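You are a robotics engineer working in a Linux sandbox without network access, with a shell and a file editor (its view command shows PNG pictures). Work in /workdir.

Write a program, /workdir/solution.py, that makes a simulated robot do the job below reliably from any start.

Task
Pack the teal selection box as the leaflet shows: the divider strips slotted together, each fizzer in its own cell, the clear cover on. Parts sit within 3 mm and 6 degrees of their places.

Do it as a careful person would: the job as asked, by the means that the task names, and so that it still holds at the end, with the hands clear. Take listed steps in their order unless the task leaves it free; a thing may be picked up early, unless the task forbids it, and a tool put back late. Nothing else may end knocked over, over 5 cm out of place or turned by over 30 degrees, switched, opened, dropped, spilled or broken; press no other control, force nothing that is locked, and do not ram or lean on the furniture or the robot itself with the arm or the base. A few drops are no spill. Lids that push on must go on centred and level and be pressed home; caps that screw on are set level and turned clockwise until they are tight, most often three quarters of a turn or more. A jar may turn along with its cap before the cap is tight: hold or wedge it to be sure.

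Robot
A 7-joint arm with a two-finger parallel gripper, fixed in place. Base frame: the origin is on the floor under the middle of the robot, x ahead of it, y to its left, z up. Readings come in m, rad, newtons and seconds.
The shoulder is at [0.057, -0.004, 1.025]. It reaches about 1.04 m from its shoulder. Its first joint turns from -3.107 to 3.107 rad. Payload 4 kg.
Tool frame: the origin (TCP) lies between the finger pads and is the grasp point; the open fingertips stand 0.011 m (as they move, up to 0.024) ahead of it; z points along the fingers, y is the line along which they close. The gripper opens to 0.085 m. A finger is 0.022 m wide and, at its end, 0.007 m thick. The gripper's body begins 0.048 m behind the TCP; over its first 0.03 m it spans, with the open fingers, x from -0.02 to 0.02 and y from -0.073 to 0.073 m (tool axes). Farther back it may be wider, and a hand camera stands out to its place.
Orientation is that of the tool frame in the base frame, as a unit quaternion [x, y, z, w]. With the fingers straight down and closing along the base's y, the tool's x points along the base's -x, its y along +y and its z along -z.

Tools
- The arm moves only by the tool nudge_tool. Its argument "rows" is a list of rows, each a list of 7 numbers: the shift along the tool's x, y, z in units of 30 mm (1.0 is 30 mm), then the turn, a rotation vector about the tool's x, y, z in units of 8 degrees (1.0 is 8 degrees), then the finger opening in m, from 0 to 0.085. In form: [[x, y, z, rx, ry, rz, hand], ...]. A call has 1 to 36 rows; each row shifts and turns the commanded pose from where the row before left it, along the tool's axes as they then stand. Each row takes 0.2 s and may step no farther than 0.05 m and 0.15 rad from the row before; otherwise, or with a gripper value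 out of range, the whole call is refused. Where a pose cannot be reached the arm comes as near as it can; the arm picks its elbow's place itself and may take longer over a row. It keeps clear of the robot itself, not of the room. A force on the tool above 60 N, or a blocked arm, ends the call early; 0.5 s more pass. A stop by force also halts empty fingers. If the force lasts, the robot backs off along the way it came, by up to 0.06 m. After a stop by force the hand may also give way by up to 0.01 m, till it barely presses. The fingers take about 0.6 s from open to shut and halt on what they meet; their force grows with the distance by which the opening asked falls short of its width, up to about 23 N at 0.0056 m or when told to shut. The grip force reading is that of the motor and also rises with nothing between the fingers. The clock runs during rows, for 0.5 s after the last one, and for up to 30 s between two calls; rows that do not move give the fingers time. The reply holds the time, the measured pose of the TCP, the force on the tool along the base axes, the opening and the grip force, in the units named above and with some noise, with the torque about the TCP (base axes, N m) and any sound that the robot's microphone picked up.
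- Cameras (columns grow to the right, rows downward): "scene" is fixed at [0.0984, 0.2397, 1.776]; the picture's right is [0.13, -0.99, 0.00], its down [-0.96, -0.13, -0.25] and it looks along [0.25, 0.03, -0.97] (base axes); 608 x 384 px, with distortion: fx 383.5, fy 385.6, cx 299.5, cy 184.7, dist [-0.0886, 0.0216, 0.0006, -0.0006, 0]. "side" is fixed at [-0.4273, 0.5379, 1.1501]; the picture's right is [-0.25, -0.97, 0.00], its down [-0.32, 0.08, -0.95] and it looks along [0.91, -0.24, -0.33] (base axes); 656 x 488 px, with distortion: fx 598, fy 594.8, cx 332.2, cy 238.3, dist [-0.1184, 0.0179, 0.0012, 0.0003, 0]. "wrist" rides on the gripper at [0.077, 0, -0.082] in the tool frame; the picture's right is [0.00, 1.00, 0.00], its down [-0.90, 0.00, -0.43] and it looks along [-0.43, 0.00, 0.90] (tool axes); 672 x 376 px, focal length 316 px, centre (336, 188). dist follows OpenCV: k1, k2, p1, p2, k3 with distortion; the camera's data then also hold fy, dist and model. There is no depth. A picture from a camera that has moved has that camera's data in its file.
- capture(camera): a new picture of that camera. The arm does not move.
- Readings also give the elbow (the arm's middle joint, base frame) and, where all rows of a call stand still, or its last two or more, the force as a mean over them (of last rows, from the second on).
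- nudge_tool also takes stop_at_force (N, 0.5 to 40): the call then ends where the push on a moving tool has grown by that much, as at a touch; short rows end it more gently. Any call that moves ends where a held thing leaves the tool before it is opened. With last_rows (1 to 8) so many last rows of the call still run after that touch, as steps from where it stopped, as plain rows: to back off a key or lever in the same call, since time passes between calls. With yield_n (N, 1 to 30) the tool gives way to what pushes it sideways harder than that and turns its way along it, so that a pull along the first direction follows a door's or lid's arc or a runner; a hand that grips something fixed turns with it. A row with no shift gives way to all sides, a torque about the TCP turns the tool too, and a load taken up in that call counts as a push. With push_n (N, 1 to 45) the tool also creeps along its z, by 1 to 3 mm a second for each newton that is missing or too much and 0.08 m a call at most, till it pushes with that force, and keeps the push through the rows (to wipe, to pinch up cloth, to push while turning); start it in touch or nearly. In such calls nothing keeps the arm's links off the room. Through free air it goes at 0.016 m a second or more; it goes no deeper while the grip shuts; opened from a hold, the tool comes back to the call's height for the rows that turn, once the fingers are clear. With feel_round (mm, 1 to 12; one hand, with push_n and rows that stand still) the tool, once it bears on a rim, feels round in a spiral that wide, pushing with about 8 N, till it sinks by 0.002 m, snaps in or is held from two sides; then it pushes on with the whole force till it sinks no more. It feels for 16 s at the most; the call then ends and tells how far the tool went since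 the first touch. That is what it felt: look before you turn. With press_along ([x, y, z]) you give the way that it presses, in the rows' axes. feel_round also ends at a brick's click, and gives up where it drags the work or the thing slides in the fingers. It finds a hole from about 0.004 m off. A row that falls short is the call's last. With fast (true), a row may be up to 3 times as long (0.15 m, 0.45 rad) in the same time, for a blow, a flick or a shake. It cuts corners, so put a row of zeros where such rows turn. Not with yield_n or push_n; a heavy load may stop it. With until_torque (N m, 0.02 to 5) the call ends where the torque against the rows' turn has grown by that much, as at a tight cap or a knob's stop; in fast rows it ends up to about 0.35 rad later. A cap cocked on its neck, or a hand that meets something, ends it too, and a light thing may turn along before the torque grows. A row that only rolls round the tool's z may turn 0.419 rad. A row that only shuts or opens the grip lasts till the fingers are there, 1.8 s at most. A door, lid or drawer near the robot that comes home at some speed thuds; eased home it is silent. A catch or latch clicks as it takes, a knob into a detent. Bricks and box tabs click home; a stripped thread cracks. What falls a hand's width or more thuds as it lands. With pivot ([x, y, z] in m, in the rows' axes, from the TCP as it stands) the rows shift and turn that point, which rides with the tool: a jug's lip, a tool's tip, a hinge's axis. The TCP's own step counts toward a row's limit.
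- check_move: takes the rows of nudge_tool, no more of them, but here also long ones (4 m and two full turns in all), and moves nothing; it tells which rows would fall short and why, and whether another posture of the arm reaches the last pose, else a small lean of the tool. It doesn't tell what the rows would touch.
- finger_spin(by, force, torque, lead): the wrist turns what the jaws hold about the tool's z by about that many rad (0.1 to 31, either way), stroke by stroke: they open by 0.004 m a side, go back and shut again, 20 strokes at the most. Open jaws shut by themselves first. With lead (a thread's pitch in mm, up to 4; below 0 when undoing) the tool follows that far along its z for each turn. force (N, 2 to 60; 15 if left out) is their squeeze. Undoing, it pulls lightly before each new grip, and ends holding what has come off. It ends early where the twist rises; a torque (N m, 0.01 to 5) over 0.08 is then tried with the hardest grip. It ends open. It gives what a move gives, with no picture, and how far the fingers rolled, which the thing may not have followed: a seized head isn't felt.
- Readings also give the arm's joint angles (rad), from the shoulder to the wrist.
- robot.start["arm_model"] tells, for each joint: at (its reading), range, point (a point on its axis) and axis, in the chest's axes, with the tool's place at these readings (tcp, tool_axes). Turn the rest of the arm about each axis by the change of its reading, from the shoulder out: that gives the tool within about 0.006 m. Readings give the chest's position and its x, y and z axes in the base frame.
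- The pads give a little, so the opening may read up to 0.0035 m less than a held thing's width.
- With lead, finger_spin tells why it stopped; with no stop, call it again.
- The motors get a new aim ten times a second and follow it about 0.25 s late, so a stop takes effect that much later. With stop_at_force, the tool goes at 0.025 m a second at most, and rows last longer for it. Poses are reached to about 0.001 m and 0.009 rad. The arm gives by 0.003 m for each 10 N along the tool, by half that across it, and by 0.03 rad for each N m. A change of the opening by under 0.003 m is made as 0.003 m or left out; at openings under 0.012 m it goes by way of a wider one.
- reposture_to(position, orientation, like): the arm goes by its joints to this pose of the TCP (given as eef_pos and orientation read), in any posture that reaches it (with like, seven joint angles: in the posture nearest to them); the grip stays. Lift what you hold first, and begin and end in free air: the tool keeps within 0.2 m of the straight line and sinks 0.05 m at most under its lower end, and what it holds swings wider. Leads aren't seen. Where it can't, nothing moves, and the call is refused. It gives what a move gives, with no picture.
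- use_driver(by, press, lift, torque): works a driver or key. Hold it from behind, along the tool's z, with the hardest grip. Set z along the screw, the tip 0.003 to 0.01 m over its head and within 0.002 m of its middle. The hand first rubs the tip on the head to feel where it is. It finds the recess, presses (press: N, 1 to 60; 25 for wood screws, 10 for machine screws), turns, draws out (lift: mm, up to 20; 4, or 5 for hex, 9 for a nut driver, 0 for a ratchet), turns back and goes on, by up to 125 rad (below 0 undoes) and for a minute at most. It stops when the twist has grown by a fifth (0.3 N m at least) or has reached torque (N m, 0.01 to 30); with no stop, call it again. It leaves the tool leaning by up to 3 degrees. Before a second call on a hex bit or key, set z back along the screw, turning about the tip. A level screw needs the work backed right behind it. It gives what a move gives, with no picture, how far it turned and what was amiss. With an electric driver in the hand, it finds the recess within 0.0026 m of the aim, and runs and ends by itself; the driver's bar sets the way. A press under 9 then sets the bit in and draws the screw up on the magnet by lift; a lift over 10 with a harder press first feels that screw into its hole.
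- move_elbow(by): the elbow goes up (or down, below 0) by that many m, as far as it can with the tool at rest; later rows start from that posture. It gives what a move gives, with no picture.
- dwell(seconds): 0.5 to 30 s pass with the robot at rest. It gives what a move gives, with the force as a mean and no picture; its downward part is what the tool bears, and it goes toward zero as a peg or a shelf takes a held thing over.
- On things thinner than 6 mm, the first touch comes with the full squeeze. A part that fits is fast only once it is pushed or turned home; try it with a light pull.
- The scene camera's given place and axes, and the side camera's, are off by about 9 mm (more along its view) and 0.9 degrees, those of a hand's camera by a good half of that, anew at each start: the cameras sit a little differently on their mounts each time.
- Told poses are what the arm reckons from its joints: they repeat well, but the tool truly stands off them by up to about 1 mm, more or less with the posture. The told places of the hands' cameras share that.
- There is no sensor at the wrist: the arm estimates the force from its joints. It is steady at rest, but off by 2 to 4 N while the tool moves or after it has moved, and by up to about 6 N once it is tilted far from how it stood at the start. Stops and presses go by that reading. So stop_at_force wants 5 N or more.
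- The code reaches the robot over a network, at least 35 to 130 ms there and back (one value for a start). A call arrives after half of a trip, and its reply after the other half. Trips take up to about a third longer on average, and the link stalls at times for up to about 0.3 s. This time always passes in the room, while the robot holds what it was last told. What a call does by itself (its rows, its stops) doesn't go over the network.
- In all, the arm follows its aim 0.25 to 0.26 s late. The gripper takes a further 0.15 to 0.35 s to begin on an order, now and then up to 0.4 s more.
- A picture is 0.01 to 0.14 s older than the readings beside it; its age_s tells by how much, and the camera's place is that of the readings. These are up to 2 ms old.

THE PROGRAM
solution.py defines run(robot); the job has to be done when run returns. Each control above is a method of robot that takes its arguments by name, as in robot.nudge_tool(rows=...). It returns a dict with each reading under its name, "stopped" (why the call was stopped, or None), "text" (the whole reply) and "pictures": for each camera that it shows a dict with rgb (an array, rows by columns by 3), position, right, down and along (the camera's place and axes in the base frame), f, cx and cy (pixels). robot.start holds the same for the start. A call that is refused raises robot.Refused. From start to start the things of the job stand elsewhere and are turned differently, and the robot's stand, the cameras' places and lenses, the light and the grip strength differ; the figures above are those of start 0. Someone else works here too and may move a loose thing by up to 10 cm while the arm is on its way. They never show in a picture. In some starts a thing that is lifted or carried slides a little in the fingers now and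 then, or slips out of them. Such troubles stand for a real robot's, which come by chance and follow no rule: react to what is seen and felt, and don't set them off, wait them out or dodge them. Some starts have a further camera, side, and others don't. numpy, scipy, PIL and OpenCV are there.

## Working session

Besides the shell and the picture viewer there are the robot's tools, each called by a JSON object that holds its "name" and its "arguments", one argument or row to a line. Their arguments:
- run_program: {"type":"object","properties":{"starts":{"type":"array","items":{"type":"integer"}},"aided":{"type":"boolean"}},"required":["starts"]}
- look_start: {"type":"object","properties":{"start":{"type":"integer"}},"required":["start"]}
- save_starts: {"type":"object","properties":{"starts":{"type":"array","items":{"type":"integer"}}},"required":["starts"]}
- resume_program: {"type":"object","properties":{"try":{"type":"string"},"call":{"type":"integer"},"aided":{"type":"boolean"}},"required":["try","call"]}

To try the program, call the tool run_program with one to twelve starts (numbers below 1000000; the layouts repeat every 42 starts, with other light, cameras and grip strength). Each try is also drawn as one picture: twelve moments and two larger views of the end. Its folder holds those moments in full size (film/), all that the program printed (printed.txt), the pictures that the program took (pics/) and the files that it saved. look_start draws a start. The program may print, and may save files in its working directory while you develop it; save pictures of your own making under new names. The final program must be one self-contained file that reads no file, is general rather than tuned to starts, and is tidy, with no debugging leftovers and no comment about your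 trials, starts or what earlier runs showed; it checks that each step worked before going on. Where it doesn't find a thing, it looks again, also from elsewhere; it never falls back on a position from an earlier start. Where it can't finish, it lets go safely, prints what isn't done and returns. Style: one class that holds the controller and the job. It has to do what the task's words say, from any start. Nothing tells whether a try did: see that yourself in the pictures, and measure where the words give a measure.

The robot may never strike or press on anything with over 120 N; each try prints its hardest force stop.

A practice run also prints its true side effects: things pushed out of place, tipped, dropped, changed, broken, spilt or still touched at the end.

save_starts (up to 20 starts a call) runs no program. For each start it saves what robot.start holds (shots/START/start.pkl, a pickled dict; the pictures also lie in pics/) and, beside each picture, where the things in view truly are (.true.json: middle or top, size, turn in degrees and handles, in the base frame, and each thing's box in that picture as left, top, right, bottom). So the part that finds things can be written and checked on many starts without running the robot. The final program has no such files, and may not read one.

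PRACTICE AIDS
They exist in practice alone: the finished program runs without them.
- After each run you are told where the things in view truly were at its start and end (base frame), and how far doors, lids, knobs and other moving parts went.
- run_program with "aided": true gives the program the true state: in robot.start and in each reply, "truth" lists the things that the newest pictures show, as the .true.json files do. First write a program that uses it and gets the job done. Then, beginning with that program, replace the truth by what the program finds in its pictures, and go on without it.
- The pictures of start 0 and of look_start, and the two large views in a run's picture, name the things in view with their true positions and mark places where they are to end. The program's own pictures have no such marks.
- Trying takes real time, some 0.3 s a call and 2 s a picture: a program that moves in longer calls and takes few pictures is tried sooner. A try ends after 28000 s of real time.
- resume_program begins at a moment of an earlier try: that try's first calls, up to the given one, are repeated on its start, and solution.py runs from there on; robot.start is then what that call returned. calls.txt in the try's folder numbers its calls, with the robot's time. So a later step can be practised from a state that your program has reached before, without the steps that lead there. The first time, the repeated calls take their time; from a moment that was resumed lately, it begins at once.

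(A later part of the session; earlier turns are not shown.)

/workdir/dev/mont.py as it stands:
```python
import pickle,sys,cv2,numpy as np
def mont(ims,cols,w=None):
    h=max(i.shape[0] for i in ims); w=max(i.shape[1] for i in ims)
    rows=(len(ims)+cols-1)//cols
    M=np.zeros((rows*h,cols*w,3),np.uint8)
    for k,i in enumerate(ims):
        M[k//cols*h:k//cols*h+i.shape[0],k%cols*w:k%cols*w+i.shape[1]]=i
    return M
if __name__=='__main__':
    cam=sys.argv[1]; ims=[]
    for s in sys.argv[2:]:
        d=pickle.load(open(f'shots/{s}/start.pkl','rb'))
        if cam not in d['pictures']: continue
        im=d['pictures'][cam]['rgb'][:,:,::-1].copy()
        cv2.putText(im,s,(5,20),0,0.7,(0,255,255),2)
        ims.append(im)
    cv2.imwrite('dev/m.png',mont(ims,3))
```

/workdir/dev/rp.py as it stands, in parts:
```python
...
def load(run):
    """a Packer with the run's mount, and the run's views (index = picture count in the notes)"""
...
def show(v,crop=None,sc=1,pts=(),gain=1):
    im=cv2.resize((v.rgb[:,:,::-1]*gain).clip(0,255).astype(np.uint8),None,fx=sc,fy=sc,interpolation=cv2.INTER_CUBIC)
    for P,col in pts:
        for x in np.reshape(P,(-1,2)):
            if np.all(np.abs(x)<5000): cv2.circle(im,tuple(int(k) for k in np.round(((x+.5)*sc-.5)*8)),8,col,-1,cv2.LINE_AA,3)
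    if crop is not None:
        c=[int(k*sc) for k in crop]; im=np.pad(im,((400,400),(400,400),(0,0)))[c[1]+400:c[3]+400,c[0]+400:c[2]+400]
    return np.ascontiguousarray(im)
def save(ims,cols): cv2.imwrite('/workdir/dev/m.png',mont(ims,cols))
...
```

```bash
cd /workdir; cat src/e_strip.py; echo ------; cat dev/hooks.py; echo ------; cat dev/rp.py; echo -----; cat dev/build.sh; echo -----; cat dev/t5.py; echo ----; cat dev/x_collect.py
```

```text
    # ------------------------------------------------------------------ the dividers

    def seek_strip(self, length):
        half, side = length / 2, STRIP_THICK / 2
        stops = [-half, half]
        if length == LONG:
            stops = np.sort(np.r_[stops, grid([-PITCH, 0, PITCH], [-0.0026, 0.0026]).sum(1)])
        lines = []
        for a, b in np.reshape(stops, (-1, 2)):
            lines += [((a + 0.003, s * side, 0), (b - 0.003, s * side, 0), (0, s, 0), int((b - a) / 0.004)) for s in (1, -1)]
            lines += [((x, -side / 3, 0), (x, side / 3, 0), (s, 0, 0), 4) for x, s in ((a, -1), (b, 1))]
        outline = segments(lines)
        return lambda view, frame, reach: self.edges(view, frame, outline, white_cue, reach)

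    def find_rack(self):
        """Finds the strips on their board, by the pattern of their top edges."""
        for across in (0.3, 0.2, 0.4, -0.3):
            point = self.box[:3, 3] + across * self.leaflet[:3, 0] - 0.04 * self.leaflet[:3, 1]
            self.travel(self.aim(point, 0.36, yaw_of(self.leaflet) - np.pi / 2, 0.3), 0.15)
            view = self.look()
            rgb, free, places = self.plan_view(view, point, 0.25, BOARD + STRIP_HEIGHT, 0.0012)
            low = np.log(rgb.min(-1) + 20)
            ridge = ramp(low - cv2.morphologyEx(low, cv2.MORPH_OPEN, np.ones((6, 6))), 0.05, 0.35) * free
            patches = [(x, y + d, length / 2, 0.0015, w) for length, x, y in RACK
                       for d, w in ((0, 0.25), (0.008, -0.06), (-0.008, -0.06))]
            score, frame = self.match(ridge, places, patches, yaw_of(self.leaflet) + np.arange(-24, 25, 1.5) * DEG)
            self.note("rack", score, frame)
            if score > 0.4:
                self.strips = [SimpleNamespace(length=length, frame=frame @ pose(x, y)) for length, x, y in RACK]
                return
        raise RuntimeError("the divider strips were not found")

    def strip_grasps(self, frame, length):
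        """The two tool poses on a strip; a short one is held beside its slot."""
        aside = PITCH / 2 if length == SHORT else 0
        return [frame @ pose(yaw=flip) @ hand_pose((aside, 0, finger_reach(0) - 0.012), 0) for flip in (0, np.pi)]

    def strain(self, tool):
        """How far the wrist is wound from the middle of its range at a pose."""
        return abs(wrap(heading_of(tool) - np.arctan2(tool[1, 3], tool[0, 3]) + np.pi))

    def pick_strip(self, strip):
        """Takes a strip from its clips; gives its pose in the tool frame."""
        seek = self.seek_strip(strip.length)
        flip = int(np.argmin([self.strain(g) for g in self.strip_grasps(strip.frame, strip.length)]))
        self.opening = 0.014
        for back, up, doubt in ((0.05, 0.07, 0.006), (0.012, 0.026, 0.002)):
            grasp = self.strip_grasps(strip.frame, strip.length)[flip]
            self.travel(grasp @ pose(x=back, z=-up), 0.11 if up > 0.05 else 0)
            frame, share = self.fit([self.look()], strip.frame, seek, (doubt, doubt, 0, 0, 0, 6 * doubt), (8, 5, 3, 3))
            self.note("strip", share, inverse(strip.frame) @ frame)
            if share < 0.5:
                return None
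            strip.frame = frame
        grasp = self.strip_grasps(strip.frame, strip.length)[flip]
        self.move(grasp @ pose(z=-0.016), step=0.02)
        self.move(grasp, step=0.004, stop_at_force=8)
        self.grip(0)
        self.note("gripped", self.reading["grip_width"], self.reading["finger_force"], inverse(grasp) @ self.tool)
        held = inverse(self.tool) @ strip.frame
        self.move(self.tool @ pose(z=-0.014), step=0.005)
        self.move(self.tool @ pose(z=-0.045), step=0.02)
        return held

    def see_strip(self, view, strip, held):
        frame, share = self.fit([view], view.tool @ held, self.seek_strip(strip.length),
                                (0.004, 0.001, 0.0003, 0, 0, 0.01), (10, 5, 3, 3))
        self.note("held", share, inverse(view.tool @ held) @ frame, inverse(view.tool) @ frame)
        return inverse(view.tool) @ frame if share > 0.5 else None

    def insert_strip(self, strip, held, place):
        seats = [place @ pose(yaw=flip) @ inverse(held) for flip in (0, np.pi)]
        flip = int(np.argmin([self.strain(self.box @ s) for s in seats])) * np.pi
        seat = lambda: self.box @ place @ pose(yaw=flip) @ inverse(held)
        self.travel(seat() @ pose(x=0.04, z=-0.07), 0.085)
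        view = self.look()
        self.watch_box(view)
        held = self.see_strip(view, strip, held)
        self.move(seat() @ pose(z=-0.04), seat() @ pose(z=-0.027), step=0.02)
        view = self.look()
        self.watch_box(view, 0.001)
        held = self.see_strip(view, strip, held)
        self.settle(seat() @ pose(z=-0.016), strip.length / 2, 0.0003)
        self.note("settled", inverse(seat()) @ self.tool)
        view = self.look()
        self.note("settled", inverse(seat()) @ self.tool)
        self.move(self.tool @ pose(z=0.0175), step=0.0015, stop_at_force=6)
        self.note("pressed", inverse(seat()) @ self.tool, self.reading["stopped"], self.reading["ft_force"], self.reading["moment"])
        view = self.look()
        self.watch_box(view, 0.001)
        self.see_strip(view, strip, held)
        self.grip(0.014)
        self.move(self.tool @ pose(z=-0.03), self.tool @ pose(x=0.04, z=-0.07), step=0.015)
        view = self.look()
        self.watch_box(view)
        frame, share = self.fit([view], self.box @ place, self.seek_strip(strip.length), (0.002, 0.002, 0, 0, 0, 0.02), (5, 3, 3))
        self.note("in box", share, inverse(self.box @ place) @ frame)

    def fit_dividers(self):
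        self.find_rack()
        places = [pose(z=RIM)] + [pose(x, 0, RIM, np.pi / 2) for x in (0, -PITCH, PITCH)]
        for strip, place in zip(self.strips, places):
            held = self.pick_strip(strip)
            self.insert_strip(strip, held, place)
------


# ---- development hooks
import pickle as _pk, time as _tm
def _fmt(a):
    if isinstance(a, np.ndarray) and a.shape == (4, 4):
        return "<%.1f %.1f %.1f | %.2f %.2f %.2f>" % (*(a[:3, 3] * 1e3), *(rotvec(a) / DEG))
    if isinstance(a, (np.ndarray, list, tuple)):
        return "[" + " ".join(_fmt(x) for x in a) + "]"
    if isinstance(a, (float, np.floating)):
        return "%.4g" % a if abs(a) < 0.1 else "%.2f" % a
    return str(a)
class _Rec:
    def __init__(s, robot):
        s._r = robot; s.start = robot.start; s.Refused = robot.Refused; s.log = []; s.n = 0; s.pics = 0
    def __getattr__(s, name):
        def call(**kw):
            out = getattr(s._r, name)(**kw); s.n += 1
            keep = dict(out); keep["pictures"] = {c: {k: v for k, v in p.items() if k != "rgb"} for c, p in out["pictures"].items()}
            s.pics += bool(keep["pictures"])
            s.log.append((name, kw, keep))
            if out.get("stopped"): _note(None, "STOP", out["stopped"])
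            if "sound" in out["text"] or "hear" in out["text"]: _note(None, "SOUND", [l for l in out["text"].split("\n") if "sound" in l or "hear" in l])
            return out
        return call
_LOG = []; _REC = [None]
def _note(self, *a):
    r = _REC[0]
    _LOG.append("%d/%d " % (r.n, r.pics) + " ".join(_fmt(x) for x in a) if r else " ".join(_fmt(x) for x in a))
    if not r: print(_LOG[-1])
Packer.note = _note
def run(robot):
    rec = _REC[0] = _Rec(robot); t0 = _tm.time(); p = Packer(rec)
    try:
        _main(p)
    finally:
        open("notes.txt", "w").write("\n".join(_LOG) + "\n")
        _pk.dump(dict(log=rec.log, mount=p.mount, start={k: v for k, v in robot.start.items() if k != "pictures"}), open("log.pkl", "wb"))
        print("real %.0f s, cpu %.0f s, %d pictures" % (_tm.time() - t0, _tm.process_time(), rec.pics))
def _main(p):
    p.run()
------
import sys,pickle,glob,json,time; sys.path.insert(0,'/workdir/dev')
import sol
from sol import *
from mont import mont
from types import SimpleNamespace as NS
np.set_printoptions(precision=3,suppress=True,linewidth=200)
F=sol._fmt
def load(run):
    """a Packer with the run's mount, and the run's views (index = picture count in the notes)"""
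    d=glob.glob('/workdir/runs/%s_*'%run if '_' not in run else '/workdir/runs/'+run.replace('_','_start'))[0]; L=pickle.load(open(d+'/log.pkl','rb'))
    fs=[f for f in sorted(glob.glob(d+'/pics/*.png')) if '/000_' not in f]
    p=Packer(NS(start=L['start'])); p.mount=L['mount']; V=[None]; rd=L['start']
    for name,kw,out in L['log']:
        if 'eef_pos' in out: rd=out
        for c,pic in out['pictures'].items():
            pic=dict(pic); pic['rgb']=cv2.imread(fs[len(V)-1])[:,:,::-1]
            v=p.view_of(pic); v.truth=out.get('truth'); v.reading=rd; v.file=fs[len(V)-1]
            if c=='wrist':
                v.tool=v.told@inverse(CAMERA); v.opening=rd['grip_width']; p.mask_fingers(v)
            V.append(v)
    p.L=L
    return p,V
def show(v,crop=None,sc=1,pts=(),gain=1):
    im=cv2.resize((v.rgb[:,:,::-1]*gain).clip(0,255).astype(np.uint8),None,fx=sc,fy=sc,interpolation=cv2.INTER_CUBIC)
    for P,col in pts:
        for x in np.reshape(P,(-1,2)):
            if np.all(np.abs(x)<5000): cv2.circle(im,tuple(int(k) for k in np.round(((x+.5)*sc-.5)*8)),8,col,-1,cv2.LINE_AA,3)
    if crop is not None:
        c=[int(k*sc) for k in crop]; im=np.pad(im,((400,400),(400,400),(0,0)))[c[1]+400:c[3]+400,c[0]+400:c[2]+400]
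    return np.ascontiguousarray(im)
def save(ims,cols): cv2.imwrite('/workdir/dev/m.png',mont(ims,cols))
def load7():
    L=pickle.load(open('/workdir/runs/007_start0/log.pkl','rb'))
    p=Packer(NS(start=L[0]['read'])); p.mount=np.load('/workdir/dev/q0.npy')[:6]; V=[]
    for e in L:
        v=p.view_of(e['pic']); v.tool=v.told@inverse(CAMERA); v.opening=e['read']['grip_width']; v.truth=e['truth']; v.tag=e['tag']; p.mask_fingers(v); V.append(v)
    return p,V
def tags(run):
    d='/workdir/runs/'+run.replace('_','_start'); out={}
    for l in open(d+'/notes.txt'):
        w=l.split()
        if len(w)>2 and w[1]=='TAG': out.setdefault(w[2],[]).append(int(w[0].split('/')[1]))
    return out
def recal(p,views,box):
    p.mount=np.zeros(6)
    frames=[p.fit([v],box,p.seek_box,(0.01,0.01,0.005,0,0,0.05),(20,10,5))[0] for v in views]
    for reach in (5,4,3,3):
        found=[p.seek_box(v,f,reach) for v,f in zip(views,frames)]
        def errors(q):
            frame=pose(q[6],q[7],TABLE,q[8])
            return np.concatenate([((p.project(v,apply(frame,pt),q[:6])-px)*n).sum(1)[ok&seen] for v,(pt,px,n,ok,seen) in zip(views,found)])
        q=least_squares(errors,np.r_[p.mount,box[:2,3],yaw_of(box)],x_scale=0.01,loss="soft_l1",f_scale=0.5).x
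        p.mount,box=q[:6],pose(q[6],q[7],TABLE,q[8]); frames=[box]*len(views)
    p.box=box
def things(v):
    t=v.truth or []
    return {x['name'].replace(' fizzer',''):x for x in (t['things'] if isinstance(t,dict) else t)}
def data(run):
    import os
    p,V=load(run); G=tags(run); d='/workdir/runs/'+run.replace('_','_start')
    l=[l for l in open(d+'/notes.txt') if ' stock ' in l][0].replace('<',' ').replace('>',' ').replace('|',' ').split()
    x=[float(k) for k in l[2:]]; p.leaflet=pose(x[6]*MM,x[7]*MM,TABLE,x[11]*DEG); p.box=pose(x[0]*MM,x[1]*MM,TABLE,x[5]*DEG)
    if run.startswith('011'):
        if os.path.exists(d+'/cal.pkl'): p.mount,p.box=pickle.load(open(d+'/cal.pkl','rb'))
        else: recal(p,V[3:G['survey'][0]],p.box); pickle.dump((p.mount,p.box),open(d+'/cal.pkl','wb'))
    return p,V,G
RUNS=['011_%d'%s for s in (8,9,22,25,10,4)]
-----
#!/bin/bash
cd /workdir; cat src/*.py dev/hooks.py $1 > solution.py; cat src/*.py dev/hooks.py > dev/sol.py; python3 -c "import ast;ast.parse(open('solution.py').read())"
-----
from rp import *
p,V=load7(); p.white=np.array([-.014,-.05])
def ribbon_cue(rgb):
    r,g,b=np.moveaxis(rgb,-1,0); c=chroma(rgb)-p.white
    return (0.3*r+b)-1.3*g, ramp(c[...,1],.06,.16)*ramp(c[...,0],.25,.45)
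def haze_cue(rgb): return rgb[...,2]*1.0, np.ones(rgb.shape[:-1])
def lines(eye,q):
    a,b,h,w,e=q
    R=[((s*w,t*.016,h),(s*w,t*(b-.003),h),(s,0,0),14) for s in (1,-1) for t in (1,-1)]
    R+=[((-w*.6,t*(b+e),0 if eye[1]*t>b else h),(w*.6,t*(b+e),0 if eye[1]*t>b else h),(0,t,0),6) for t in (1,-1)]
    H=[]
    for axis,side in ((0,1),(0,-1),(1,1),(1,-1)):
        T=(a,b); out,span=np.eye(3)[axis]*side,np.eye(3)[1-axis]*(T[1-axis]-.004)
        m=out*T[axis]+UP*(0 if eye@out>T[axis] else h); H.append((m-span,m+span,out,20*(1+axis)))
    return segments(R),segments(H)
q=np.array([.11,.059,.038,.005,.0003]); fr=pose(.697,.138,TABLE+.0075,-46*DEG); W=[V[i] for i in (17,23,24,25,26,27)]
for it in range(4):
    def seek(v,fr,reach):
        R,H=lines(apply(inverse(fr),p.eye(v)[:3,3]),q)
        return [np.concatenate(c) for c in zip(p.edges(v,fr,R,ribbon_cue,reach),p.edges(v,fr,H,haze_cue,reach))]
    fr,sh=p.fit(W,fr,seek,(.003,.003,0,0,0,.02),(8,5,3)); obs=[seek(v,fr,4) for v in W]
    def err(q,sep=False):
        E=[]
        for v,(pt,px,n,ok,seen) in zip(W,obs):
            R,H=lines(apply(inverse(fr),p.eye(v)[:3,3]),q); E.append(((p.project(v,apply(fr,np.vstack([R[0],H[0]])))-px)*n).sum(1)[ok&seen])
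        return np.concatenate(E)
    q=least_squares(err,q,loss='cauchy',f_scale=.5,x_scale=.001).x; print(q/MM,F(fr),sh,np.median(np.abs(err(q))))
for v in W: print(F(inverse(fr)@p.fit([v],fr,seek,(.003,.003,.003,.03,.03,.02),(8,5,3))[0]))
bow=apply(fr,grid([-.023,-.005,.005,.023],[-.009,.009],[.048,.053]))
save([show(v,pts=[(px[ok&seen],(0,255,0)),(p.project(v,bow),(255,0,0))]) for v,(pt,px,n,ok,seen) in zip(W,obs)],2)
# bow in plan
im=cv2.imread('m.png'); o=[]
for v,ax in ((V[24],0),(V[27],0),(V[23],1),(V[27],1)):
    X,Y=np.meshgrid(np.arange(-.0336,.0336,.0002),np.arange(.02,-.02,-.0002))
    P=np.stack([X,Y,X*0+.05],-1) if ax==0 else np.stack([X,X*0+(-.009 if v is V[23] else .009),Y+.045],-1)
    a=sample(v.rgb,p.project(v,apply(fr,P)))[:,:,::-1].astype(np.uint8).copy(); a[::25]=a[::25]//2; a[:,18::25]=a[:,18::25]//2; o.append(a[:200,:336])
cv2.imwrite('m.png',np.vstack([im,np.hstack(o)]))
----

def _main(p):
    T = {}
    def upd(tr):
        for t in (tr["things"] if isinstance(tr, dict) else tr or []):
            T[t["name"]] = t
    upd(p.robot.start.get("truth"))
    p.take_stock()
    facing = yaw_of(p.leaflet) - np.pi / 2
    u, v = p.leaflet[:3, 0], p.leaflet[:3, 1]
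    p.note("stock", p.box, p.leaflet)
    def shot(tag):
        view = p.look(); upd(p.robot.log[-1][2].get("truth")); p.note("TAG", tag); return view
    p.travel(p.aim(p.box[:3, 3] - 0.28 * u - 0.02 * v, 0.34, facing, 0.3), 0.15)
    shot("survey")
    for n in ("heart", "star", "egg", "round", "clover", "flower", "square", "hexagon"):
        t = T.get(n + " fizzer")
        if t is None: continue
        for side in (-1, 1):
            tool = shifted(p.aim(np.array(t["centre"]), 0.17, facing, 0.3), side * 0.05 * u)
            while p.leaflet_gap(apply(tool, p.hand_points(WIDE))) < 0.012:
                tool = shifted(tool, UP * 0.01)
            p.travel(tool, 0.09)
            shot(n)
    p.find_rack()
    t = T["selection box cover"]; c = np.array(t["centre"])
    head = t["yaw"] * DEG
    if np.array([np.cos(head), np.sin(head)]) @ u[:2] < 0: head += np.pi
    p.travel(p.aim(c, 0.24, head, 0.3), 0.17); shot("cover")
    p.travel(hand_pose((c[0], c[1], TABLE + 0.12), head), 0.15); shot("cover")
```

View /workdir/start0/pics/000_scene.png

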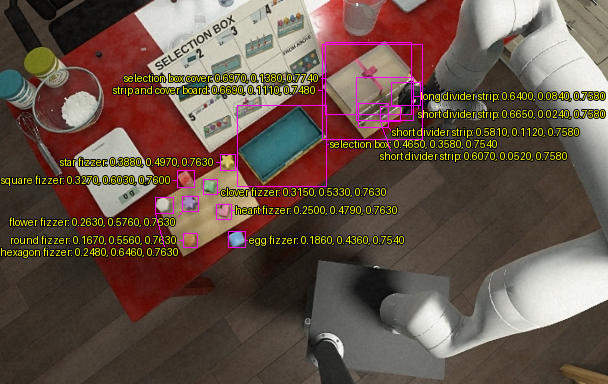

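```bash
cd /workdir/dev; ./build.sh; sed -i "s|p=Packer(NS(start=L\[0\]\['read'\]))|p=Packer(NS(start=pickle.load(open('/workdir/shots/0/start.pkl','rb'))))|" rp.py; python3 t5.py; ls ../runs/006_start0/pics ../runs/007_start0/pics ../runs/010_start0/pics; cat ../runs/010_start0/notes.txt
```

```text
[109.222  59.03   35.551   5.621   0.531] <696.1 139.6 747.5 | 0.00 0.00 -46.42> 0.3628597888855975 0.5521808633729604
[109.275  58.921  35.592   4.701   0.704] <696.5 139.5 747.5 | 0.00 -0.00 -46.42> 0.7376225108055562 0.3756810922786541
[109.663  58.969  35.388   4.883   0.747] <696.7 139.3 747.5 | 0.00 0.00 -46.41> 0.8861510942666552 0.31694530675877225
[109.845  59.026  35.217   4.891   0.772] <696.8 139.2 747.5 | 0.00 0.00 -46.41> 0.9039388434665863 0.2663666266041421
<0.2 -0.1 0.5 | 0.10 0.01 -0.10>
<0.1 -0.4 -0.1 | -0.15 0.08 0.05>
<0.0 0.0 0.1 | 0.18 0.09 0.05>
<-0.4 0.1 0.0 | 0.06 0.15 0.04>
<0.1 0.1 0.1 | 0.42 0.07 0.05>
<-0.0 0.0 0.0 | 0.28 0.02 0.06>
../runs/006_start0/pics:
000_scene.json
000_scene.png
000_side.json
000_side.png
000_wrist.json
000_wrist.png
003_wrist.json
003_wrist.png
006_wrist.json
006_wrist.png
008_wrist.json
008_wrist.png
010_wrist.json
010_wrist.png
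013_wrist.json
013_wrist.png
015_wrist.json
015_wrist.png
017_wrist.json
017_wrist.png
020_wrist.json
020_wrist.png
023_wrist.json
023_wrist.png
026_wrist.json
026_wrist.png
028_wrist.json
028_wrist.png
030_wrist.json
030_wrist.png
033_wrist.json
033_wrist.png
035_wrist.json
035_wrist.png
039_wrist.json
039_wrist.png
041_wrist.json
041_wrist.png

../runs/007_start0/pics:
000_scene.json
000_scene.png
000_side.json
000_side.png
000_wrist.json
000_wrist.png
009_wrist.json
009_wrist.png
011_wrist.json
011_wrist.png
014_wrist.json
014_wrist.png
016_wrist.json
016_wrist.png
019_wrist.json
019_wrist.png
021_wrist.json
021_wrist.png
023_wrist.json
023_wrist.png
026_wrist.json
026_wrist.png
028_wrist.json
028_wrist.png
031_wrist.json
031_wrist.png
033_wrist.json
033_wrist.png
035_wrist.json
035_wrist.png
038_wrist.json
038_wrist.png
040_wrist.json
040_wrist.png
042_wrist.json
042_wrist.png
045_wrist.json
045_wrist.png
048_wrist.json
048_wrist.png
051_wrist.json
051_wrist.png
053_wrist.json
053_wrist.png
055_wrist.json
055_wrist.png
058_wrist.json
058_wrist.png
060_wrist.json
060_wrist.png
062_wrist.json
062_wrist.png
065_wrist.json
065_wrist.png
067_wrist.json
067_wrist.png
069_wrist.json
069_wrist.png
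072_wrist.json
072_wrist.png
074_wrist.json
074_wrist.png
079_wrist.json
079_wrist.png
081_wrist.json
081_wrist.png
084_wrist.json
084_wrist.png
086_wrist.json
086_wrist.png
088_wrist.json
088_wrist.png
091_wrist.json
091_wrist.png
093_wrist.json
093_wrist.png
095_wrist.json
095_wrist.png
098_wrist.json
098_wrist.png
100_wrist.json
100_wrist.png
102_wrist.json
102_wrist.png
104_wrist.json
104_wrist.png
107_wrist.json
107_wrist.png

../runs/010_start0/pics:
000_scene.json
000_scene.png
000_side.json
000_side.png
000_wrist.json
000_wrist.png
001_scene.json
001_scene.png
004_wrist.json
004_wrist.png
006_wrist.json
006_wrist.png
008_wrist.json
008_wrist.png
011_wrist.json
011_wrist.png
013_wrist.json
013_wrist.png
016_wrist.json
016_wrist.png
018_wrist.json
018_wrist.png
020_wrist.json
020_wrist.png
023_wrist.json
023_wrist.png
026_wrist.json
026_wrist.png
028_wrist.json
028_wrist.png
036_wrist.json
036_wrist.png
039_wrist.json
039_wrist.png
043_wrist.json
043_wrist.png
046_wrist.json
046_wrist.png
049_wrist.json
049_wrist.png
052_wrist.json
052_wrist.png
054_wrist.json
054_wrist.png
062_wrist.json
062_wrist.png
065_wrist.json
065_wrist.png
073_wrist.json
073_wrist.png
076_wrist.json
076_wrist.png
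079_wrist.json
079_wrist.png
082_wrist.json
082_wrist.png
084_wrist.json
084_wrist.png
093_wrist.json
093_wrist.png
095_wrist.json
095_wrist.png
103_wrist.json
103_wrist.png
106_wrist.json
106_wrist.png
109_wrist.json
109_wrist.png
112_wrist.json
112_wrist.png
114_wrist.json
114_wrist.png
122_wrist.json
122_wrist.png
124_wrist.json
124_wrist.png
127_wrist.json
127_wrist.png
129_wrist.json
129_wrist.png
132_wrist.json
132_wrist.png
15/8 calibration [4.46 5.01 1.52] [0.92 -0.58 -0.53] [0.88 0.96 0.89 0.72 0.87 0.79] 0.20 <464.6 359.2 740.0 | 0.00 0.00 136.59>
17/9 label 0.88 0
19/10 rack 0.87 <639.6 84.8 769.5 | 0.00 0.00 -46.81>
21/11 strip 0.98 <-0.2 -0.7 0.0 | -0.00 0.00 0.79>
23/12 strip 0.98 <0.2 0.1 0.0 | 0.00 0.00 0.03>
26/12 gripped 0.0024 17.60 <-0.3 -0.5 -0.6 | 0.19 0.17 -0.10>
30/13 box 0.67 <2.0 -0.5 0.0 | 0.00 -0.00 0.04>
30/13 held 0.71 <0.8 0.3 0.1 | 0.00 -0.00 0.04> <1.0 0.3 12.9 | 179.80 0.09 0.26>
32/14 box 0.77 <0.0 0.2 0.0 | 0.00 -0.00 -0.02>
32/14 held 0.86 <-0.2 -0.0 0.1 | 0.00 -0.00 0.08> <0.8 0.3 12.7 | 179.80 -0.03 0.26>
35/14 settled <-0.1 0.0 -16.0 | -0.05 -0.10 -0.03>
36/15 settled <-0.4 0.3 -16.1 | -0.05 -0.10 -0.03>
37/15 STOP stopped in row 11: the force on the tool changed by as much as was asked; the commanded pose now lies on the row's line, as far along as the tool got
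37/15 pressed <-0.3 0.2 -5.0 | 0.08 0.22 -0.14> stopped in row 11: the force on the tool changed by as much as was asked; the commanded pose now lies on the row's line, as far along as the tool got [0 1.00 2.70] [-0.14 -0.17 0.12]
38/16 box 1.00 <0.0 -0.3 0.0 | 0.00 -0.00 0.08>
38/16 held 0.71 <-1.8 0.0 0.1 | 0.00 -0.00 0.01> <-1.0 0.3 12.7 | 179.80 -0.05 0.26>
41/17 box 0.70 <0.2 0.1 0.0 | 0.00 -0.00 -0.10>
41/17 in box 0.81 <-1.5 0.1 0.0 | 0.00 -0.00 0.56>
43/18 strip 0.93 <0.8 -1.0 0.0 | 0.00 0.00 0.84>
45/19 strip 0.93 <0.5 -0.1 0.0 | 0.00 0.00 -0.04>
48/19 gripped 0.0024 17.60 <-0.5 -0.4 -0.1 | 0.26 0.02 0.00>
52/20 box 0.91 <-0.2 1.1 0.0 | -0.00 0.00 -0.12>
52/20 held 0.52 <0.6 -0.3 0.0 | -0.00 -0.00 0.28> <27.1 0.8 12.4 | 179.74 -0.44 0.03>
54/21 box 0.92 <-0.3 -0.1 0.0 | -0.00 0.00 0.19>
54/21 held 0.64 <0.0 0.1 0.0 | 0.00 0.00 -0.14> <27.2 0.6 12.4 | 179.74 -0.21 0.03>
60/21 settled <-0.6 -0.1 -15.6 | -0.17 -0.23 0.21>
61/22 settled <-0.7 0.1 -15.5 | -0.17 -0.23 0.21>
62/22 pressed <-1.1 -0.1 1.9 | -0.17 -0.23 0.21> None [-0.10 1.20 1.90] [-0.20 -0.08 0.20]
63/23 box 0.79 <-0.0 -1.0 0.0 | -0.00 -0.00 0.09>
63/23 held 0.97 <-0.4 0.5 0.0 | -0.00 -0.00 0.31> <26.7 0.2 12.4 | 179.74 -0.70 0.03>
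66/24 box 0.97 <-0.4 -0.1 0.0 | -0.00 0.00 -0.02>
66/24 in box 1.00 <0.1 0.2 0.0 | 0.00 0.00 0.10>
68/25 strip 0.93 <0.8 0.1 0.0 | 0.00 0.00 0.98>
70/26 strip 0.93 <0.4 -0.4 0.0 | 0.00 0.00 -0.18>
73/26 gripped 0.0024 17.30 <-0.1 0.5 0.7 | -0.12 0.30 0.05>
77/27 box 0.95 <0.1 0.1 -0.0 | -0.00 0.00 -0.01>
77/27 held 0.62 <0.6 -1.2 0.0 | 0.00 0.00 0.22> <26.7 0.7 11.7 | -179.88 0.42 -0.47>
79/28 box 0.95 <0.1 0.2 0.0 | -0.00 0.00 0.12>
79/28 held 0.64 <0.0 -0.1 0.0 | 0.00 0.00 0.13> <26.7 0.7 11.6 | -179.88 0.62 -0.47>
85/28 settled <-0.4 0.1 -15.5 | 0.24 0.00 -0.13>
86/29 settled <-0.7 0.2 -15.6 | 0.24 0.00 -0.13>
87/29 pressed <-0.4 -0.3 2.0 | 0.24 0.00 -0.13> None [0 0.90 1.90] [-0.07 -0.09 0.24]
88/30 box 0.96 <-0.3 -0.5 0.0 | -0.00 -0.00 0.19>
88/30 held 0.93 <-0.5 0.6 0.0 | 0.00 0.00 0.08> <26.2 0.1 11.6 | -179.88 0.75 -0.47>
91/31 box 0.97 <-0.4 -0.3 -0.0 | -0.00 0.00 -0.18>
91/31 in box 1.00 <-0.2 -0.2 0.0 | 0.00 0.00 -0.61>
93/32 strip 0.93 <0.8 -1.2 0.0 | -0.00 0.00 0.79>
95/33 strip 0.92 <0.5 -0.1 0.0 | 0.00 0.00 -0.03>
98/33 gripped 0.0024 17.00 <-0.0 -0.6 0.5 | 0.47 -0.07 0.11>
102/34 box 0.94 <0.0 -0.7 0.0 | -0.00 0.00 0.19>
102/34 held 0.53 <1.0 -0.1 0.0 | -0.00 -0.00 0.28> <27.0 0.8 11.7 | 179.53 -0.61 -0.11>
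104/35 box 0.85 <-0.2 -0.2 0.0 | -0.00 0.00 0.11>
104/35 held 0.69 <-0.0 0.1 0.0 | -0.00 -0.00 0.56> <27.0 0.7 11.7 | 179.53 -1.49 -0.11>
105/35 settled <-0.2 -0.1 -16.3 | -0.23 -0.20 -0.03>
106/36 settled <-0.1 0.3 -16.3 | -0.23 -0.20 -0.03>
107/36 STOP stopped in row 5: the force on the tool changed by as much as was asked; the commanded pose now lies on the row's line, as far along as the tool got
107/36 pressed <0.2 0.5 -11.8 | -0.23 -0.20 -0.03> stopped in row 5: the force on the tool changed by as much as was asked; the commanded pose now lies on the row's line, as far along as the tool got [-0.60 1.30 2.20] [-0.24 -0.10 0.14]
108/37 box 0.83 <0.3 -0.4 0.0 | -0.00 0.00 -0.39>
108/37 held 0.79 <-0.1 0.1 0.0 | 0.00 0.00 -0.03> <26.9 0.5 11.7 | 179.53 -1.45 -0.11>
111/38 box 0.97 <-0.0 0.3 0.0 | -0.00 0.00 0.05>
111/38 in box 0.93 <0.8 -0.8 0.0 | 0.00 0.00 -0.55>
```

View /workdir/dev/m.png

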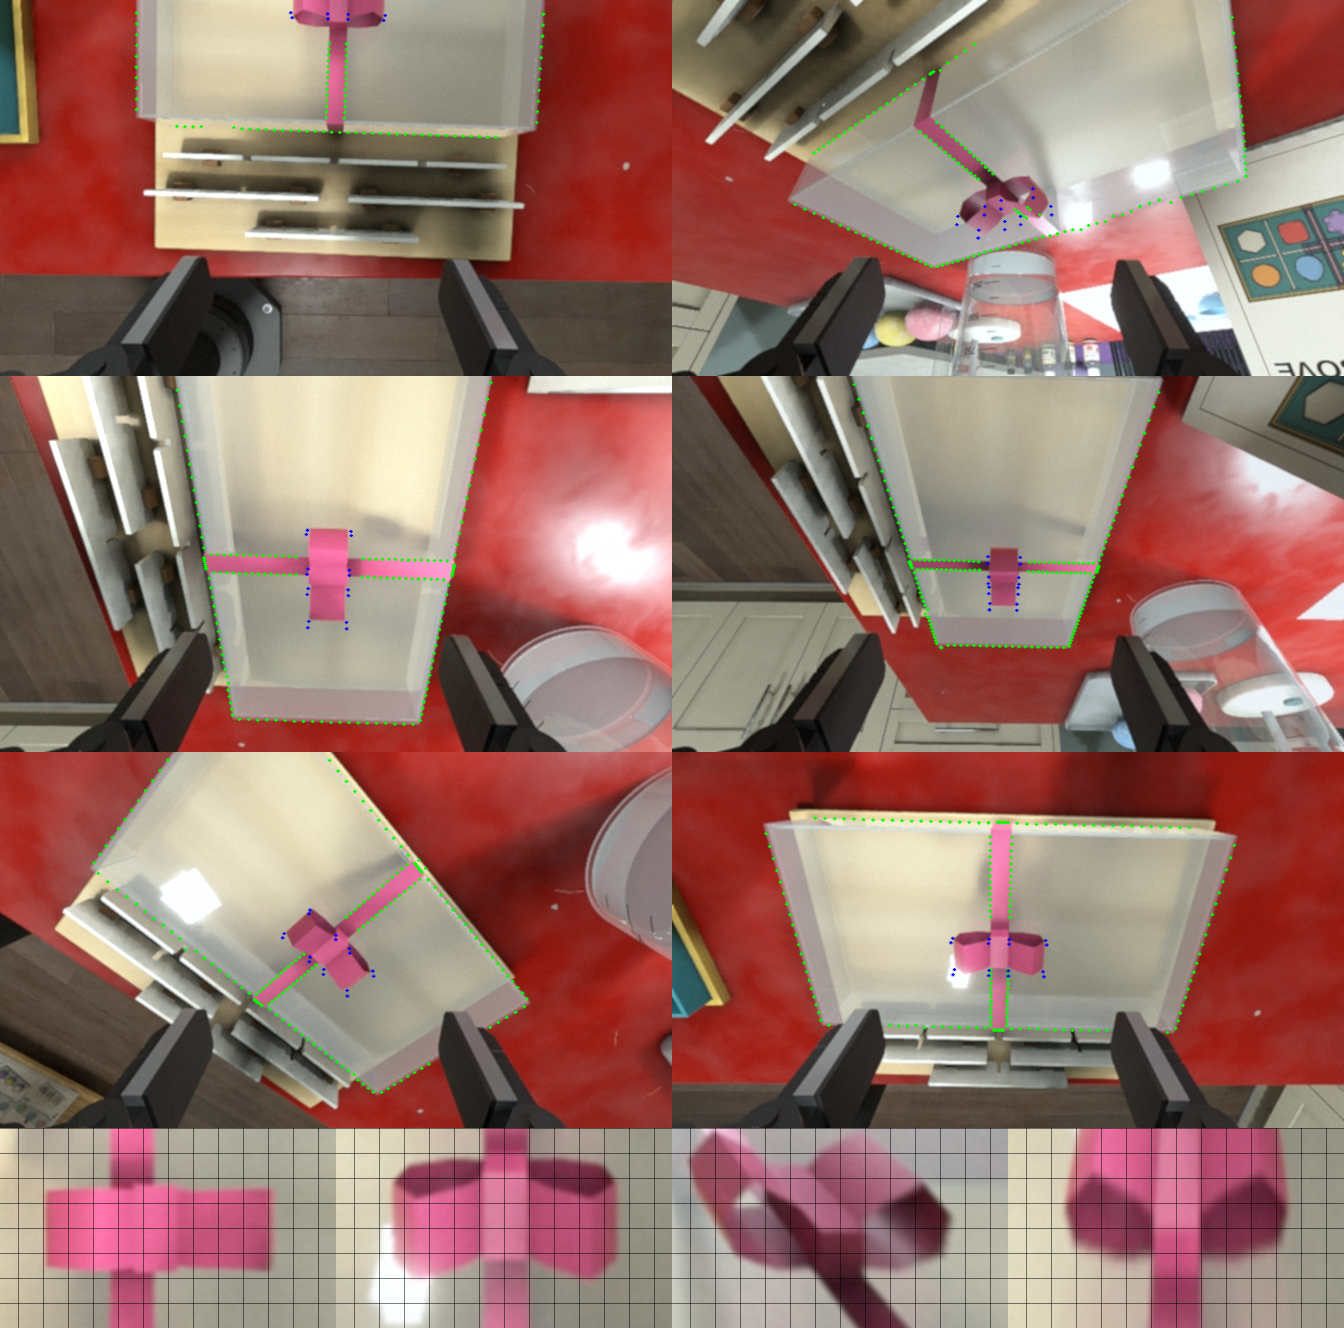

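```bash
cd /workdir/dev; cat > t7.py <<'E'
from rp import *
p,V=load('010')
save([show(V[i]) for i in (13,15,16,17,36,37)],2)
E
python3 t7.py; cat ../runs/010_start0/printed.txt | head; ls ../runs/010_start0
```

```text
real 219 s, cpu 5 s, 38 pictures
calls.txt
film
film.png
log.pkl
notes.txt
pics
printed.txt
solution.py
```

View /workdir/dev/m.png

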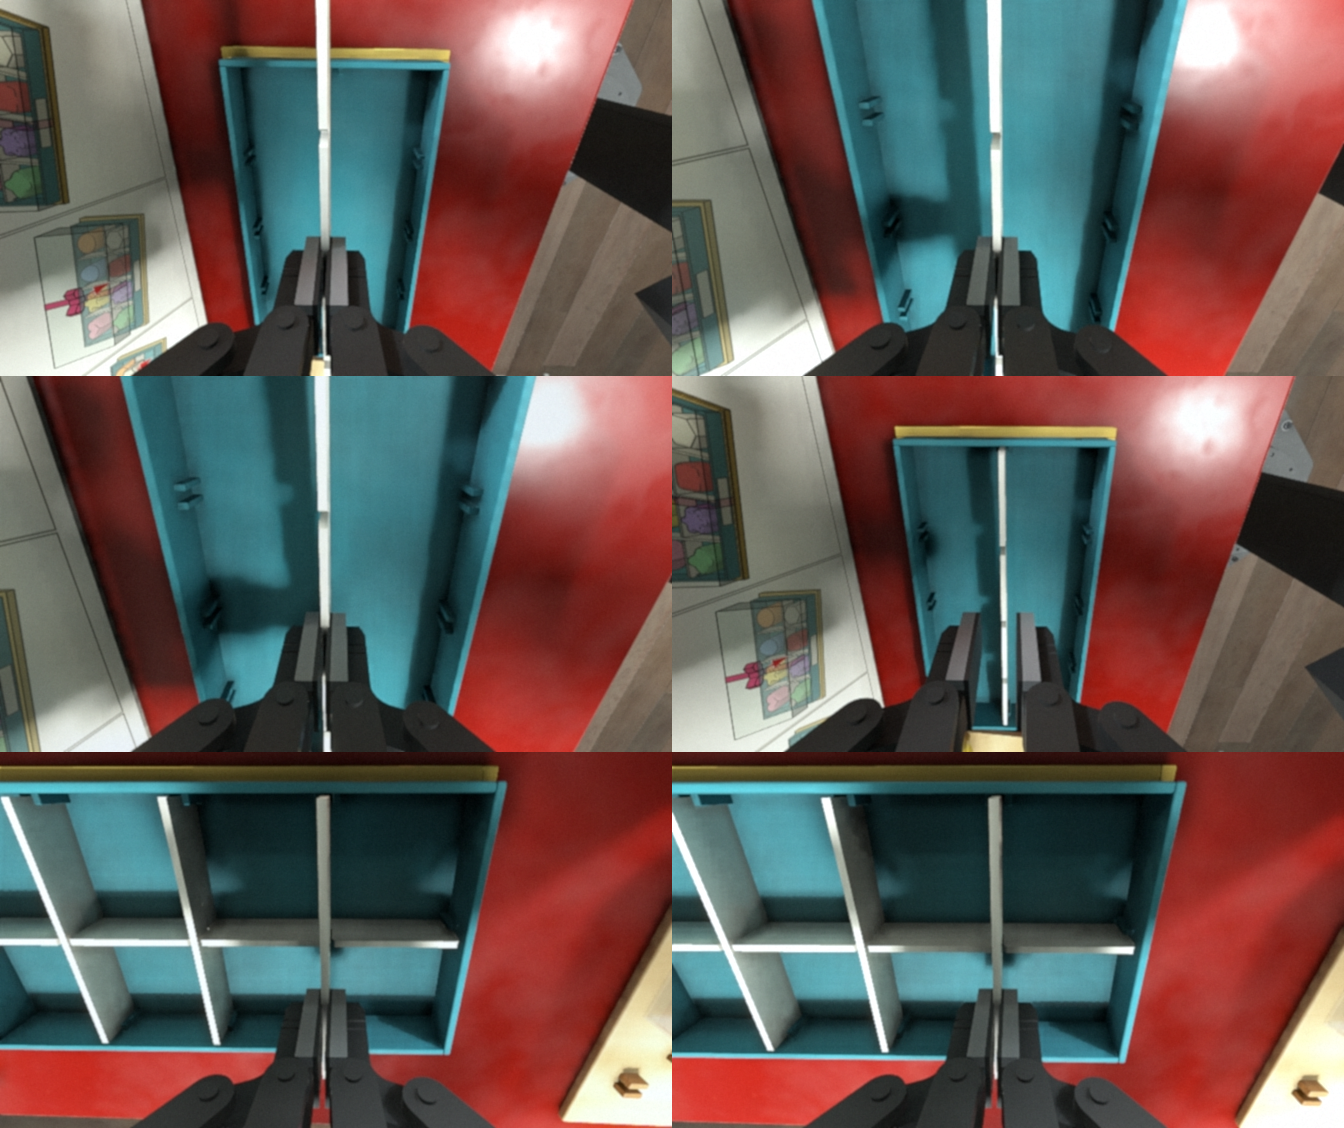

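```bash
cd /workdir/dev; grep -l "0.75" t*.py; for f in $(grep -l "0.75\|\.75" t*.py); do echo == $f; cat $f; done; echo; cat t6.py; python3 -c "
import json;d=json.load(open('../shots/0/pics/000_scene.true.json'));print(json.dumps(d)[:2500])"
```

```text
t2.py
t5.py
== t2.py
import sys,json; sys.path.insert(0,'/workdir/dev')
from vis import *
from mont import mont
log=pickle.load(open('/workdir/runs/007_start0/log.pkl','rb')); q=np.load('dev/q0.npy')
V=[View(l['pic'],q[:6]) for l in log]
def load(p):
    d=json.load(open(p+'.json')); d['rgb']=cv2.imread(p+'.png')[:,:,::-1]; return View(d,q[:6])
def grid(im,xr,yr,res,st=0.01):
    im=np.ascontiguousarray(im)
    for x in np.arange(np.ceil(xr[0]/st)*st,xr[1],st):
        k=int(round((x-xr[0])/res)); cv2.line(im,(k,0),(k,10),(0,255,255),1); cv2.putText(im,'%d'%round(x*1e3),(k-12,22),0,0.4,(0,255,255),1)
    for y in np.arange(np.ceil(yr[0]/st)*st,yr[1],st):
        k=int(round((yr[1]-y)/res)); cv2.line(im,(0,k),(10,k),(0,255,255),1); cv2.putText(im,'%d'%round(y*1e3),(12,k+4),0,0.4,(0,255,255),1)
    return im
if __name__=='__main__':
    R=rz(np.radians(-46)); c=np.array([0.640,0.084,0]); ims=[]
    xr=(-0.125,0.125); res=0.00014
    ims.append(grid(ortho(V[17],c+[0,0,0.769],R[:,0],R[:,1],xr,(-0.07,0.025),res),xr,(-0.07,0.025),res))
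    A=load('runs/006_start0/pics/028_wrist'); B=load('runs/006_start0/pics/026_wrist')
    for v,y in((B,-0.0015),(A,-0.0475)):
        ims.append(grid(ortho(v,c+R[:,1]*y,R[:,0],np.array([0,0,1.]),xr,(0.74,0.78),res),xr,(0.74,0.78),res))
    cv2.imwrite('dev/m.png',np.vstack(ims))
== t5.py
from rp import *
p,V=load7(); p.white=np.array([-.014,-.05])
def ribbon_cue(rgb):
    r,g,b=np.moveaxis(rgb,-1,0); c=chroma(rgb)-p.white
    return (0.3*r+b)-1.3*g, ramp(c[...,1],.06,.16)*ramp(c[...,0],.25,.45)
def haze_cue(rgb): return rgb[...,2]*1.0, np.ones(rgb.shape[:-1])
def lines(eye,q):
    a,b,h,w,e=q
    R=[((s*w,t*.016,h),(s*w,t*(b-.003),h),(s,0,0),14) for s in (1,-1) for t in (1,-1)]
    R+=[((-w*.6,t*(b+e),0 if eye[1]*t>b else h),(w*.6,t*(b+e),0 if eye[1]*t>b else h),(0,t,0),6) for t in (1,-1)]
    H=[]
    for axis,side in ((0,1),(0,-1),(1,1),(1,-1)):
        T=(a,b); out,span=np.eye(3)[axis]*side,np.eye(3)[1-axis]*(T[1-axis]-.004)
        m=out*T[axis]+UP*(0 if eye@out>T[axis] else h); H.append((m-span,m+span,out,20*(1+axis)))
    return segments(R),segments(H)
q=np.array([.11,.059,.038,.005,.0003]); fr=pose(.697,.138,TABLE+.0075,-46*DEG); W=[V[i] for i in (17,23,24,25,26,27)]
for it in range(4):
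    def seek(v,fr,reach):
        R,H=lines(apply(inverse(fr),p.eye(v)[:3,3]),q)
        return [np.concatenate(c) for c in zip(p.edges(v,fr,R,ribbon_cue,reach),p.edges(v,fr,H,haze_cue,reach))]
    fr,sh=p.fit(W,fr,seek,(.003,.003,0,0,0,.02),(8,5,3)); obs=[seek(v,fr,4) for v in W]
    def err(q,sep=False):
        E=[]
        for v,(pt,px,n,ok,seen) in zip(W,obs):
            R,H=lines(apply(inverse(fr),p.eye(v)[:3,3]),q); E.append(((p.project(v,apply(fr,np.vstack([R[0],H[0]])))-px)*n).sum(1)[ok&seen])
        return np.concatenate(E)
    q=least_squares(err,q,loss='cauchy',f_scale=.5,x_scale=.001).x; print(q/MM,F(fr),sh,np.median(np.abs(err(q))))
for v in W: print(F(inverse(fr)@p.fit([v],fr,seek,(.003,.003,.003,.03,.03,.02),(8,5,3))[0]))
bow=apply(fr,grid([-.023,-.005,.005,.023],[-.009,.009],[.048,.053]))
save([show(v,pts=[(px[ok&seen],(0,255,0)),(p.project(v,bow),(255,0,0))]) for v,(pt,px,n,ok,seen) in zip(W,obs)],2)
# bow in plan
im=cv2.imread('m.png'); o=[]
for v,ax in ((V[24],0),(V[27],0),(V[23],1),(V[27],1)):
    X,Y=np.meshgrid(np.arange(-.0336,.0336,.0002),np.arange(.02,-.02,-.0002))
    P=np.stack([X,Y,X*0+.05],-1) if ax==0 else np.stack([X,X*0+(-.009 if v is V[23] else .009),Y+.045],-1)
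    a=sample(v.rgb,p.project(v,apply(fr,P)))[:,:,::-1].astype(np.uint8).copy(); a[::25]=a[::25]//2; a[:,18::25]=a[:,18::25]//2; o.append(a[:200,:336])
cv2.imwrite('m.png',np.vstack([im,np.hstack(o)]))

from rp import *
def setwhite(p,V):
    l=p.leaflet; p.find_leaflet(V[2]); p.leaflet=l
if __name__=='__main__':
  ims=[]
  for r in (sys.argv[1:] or RUNS):
    p,V,G=data(r); setwhite(p,V); print(r)
    for z in p.fizzers:
        if z.name not in G: continue
        W=[V[i] for i in G[z.name]]; tr=things(W[1]).get(z.name); c=np.array(tr['centre'])
        sp=p.spot_fizzer(z,V[G['survey'][0]],(p.box[:3,3]-.25*p.leaflet[:3,0]),.36)
        sp2=[p.spot_fizzer(z,v,c,.1) for v in W]
        print(' ',z.name,tr['tilt'],'survey',['%.2f@%.0f'%(s,np.linalg.norm(x[:2]-c[:2])/MM) for s,x in sp[:4]],'near',[['%.2f@%.0f'%(s,np.linalg.norm(x[:2]-c[:2])/MM) for s,x in q[:2]] for q in sp2])
        pts=[q[0][1] for q in sp2 if q]
        if not pts: continue
        t0=time.time(); fr,sh=p.measure_fizzer(z,W,np.mean(pts,0)-UP*.004)
        print('        share %.2f'%sh,(fr[:3,3]-c)/MM,'tilt %.1f'%(tilt_of(fr)/DEG),'yaw err %.1f'%(wrap(yaw_of(fr)-tr['yaw']*DEG,2*np.pi/z.symmetry)/DEG),'%.1fs'%(time.time()-t0))
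        if tr['tilt']>0 or sh<.8:
          for v in W:
            x=p.project(v,fr[:3,3]).astype(int); ims.append(show(v,(x[0]-56,x[1]-56,x[0]+56,x[1]+56),1.5,[(p.project(v,apply(fr,p.seek_fizzer(z)(v,fr,3)[0])),(255,255,0)),(p.project(v,apply(fr,z.rings[3][::3])),(0,255,0))],1.3)[:166,:166])
  save(ims,8)
{"time_s": 0.0, "things": [{"name": "selection box", "centre": [0.465, 0.358, 0.754], "size": [0.224, 0.122, 0.028], "yaw": -44.0, "tilt": 0, "foot_top_z": [0.74, 0.768], "box": [237, 105, 326, 186]}, {"name": "long divider strip", "centre": [0.64, 0.084, 0.758], "size": [0.206, 0.003, 0.022], "yaw": -46.0, "tilt": 0, "foot_top_z": [0.747, 0.769], "box": [356, 77, 413, 120]}, {"name": "selection box cover", "centre": [0.697, 0.138, 0.774], "size": [0.22, 0.118, 0.053], "yaw": -46.0, "tilt": 0, "foot_top_z": [0.747, 0.8], "box": [325, 42, 411, 114]}, {"name": "short divider strip", "centre": [0.581, 0.112, 0.758], "size": [0.104, 0.003, 0.022], "yaw": -46.0, "tilt": 0, "foot_top_z": [0.747, 0.769], "box": [358, 103, 388, 127]}, {"name": "short divider strip", "centre": [0.665, 0.024, 0.758], "size": [0.104, 0.003, 0.022], "yaw": -46.0, "tilt": 0, "foot_top_z": [0.747, 0.769], "box": [391, 82, 420, 105]}, {"name": "short divider strip", "centre": [0.607, 0.052, 0.758], "size": [0.104, 0.003, 0.022], "yaw": -46.0, "tilt": 0, "foot_top_z": [0.747, 0.769], "box": [380, 106, 400, 121]}, {"name": "heart fizzer", "centre": [0.25, 0.479, 0.763], "size": [0.037, 0.033, 0.032], "yaw": -51.0, "tilt": 0, "foot_top_z": [0.747, 0.779], "box": [216, 204, 231, 219]}, {"name": "star fizzer", "centre": [0.388, 0.497, 0.763], "size": [0.038, 0.037, 0.032], "yaw": 32.0, "tilt": 0, "foot_top_z": [0.747, 0.779], "box": [220, 154, 235, 170]}, {"name": "egg fizzer", "centre": [0.186, 0.436,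 0.754], "size": [0.031, 0.038, 0.032], "yaw": 125.0, "tilt": 90, "foot_top_z": [0.734, 0.774], "box": [228, 231, 245, 247]}, {"name": "round fizzer", "centre": [0.167, 0.556, 0.763], "size": [0.035, 0.035, 0.032], "yaw": -99.0, "tilt": 0, "foot_top_z": [0.747, 0.779], "box": [183, 233, 197, 247]}, {"name": "clover fizzer", "centre": [0.315, 0.533, 0.763], "size": [0.038, 0.038, 0.032], "yaw": -51.0, "tilt": 0, "foot_top_z": [0.747, 0.779], "box": [203, 179, 217, 194]}, {"name": "flower fizzer", "centre": [0.263, 0.576, 0.763], "size": [0.033, 0.037, 0.032], "yaw": 74.0, "tilt": 0, "foot_top_z": [0.747, 0.779], "box": [182, 196, 198, 211]}, {"name": "square fizzer", "centre": [0.327, 0.603, 0.76], "size": [0.031, 0.031, 0.032], "yaw": -49.0, "tilt": 22, "foot_top_z": [0.739, 0.781], "box": [177, 170, 194, 187]}, {"name": "hexagon fizzer", "centre": [0.248, 0.646, 0.763], "size": [0.034, 0.039, 0.032], "yaw": 147.0, "tilt": 0, "foot_top_z": [0.747, 0.779], "box": [155, 197, 173, 213]}, {"name": "
```

```bash
cd /workdir/dev; python3 - <<'E'
import cv2,glob,numpy as np
from mont import mont
fs=sorted(glob.glob('../runs/006_start0/pics/0*_wrist.png'))[1:9]
ims=[]
for f in fs:
    im=cv2.imread(f); cv2.putText(im,f[-13:-10],(5,20),0,.7,(0,255,255),2); ims.append(im)
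cv2.imwrite('m.png',mont(ims,2))
E
```

```text
(no output)
```

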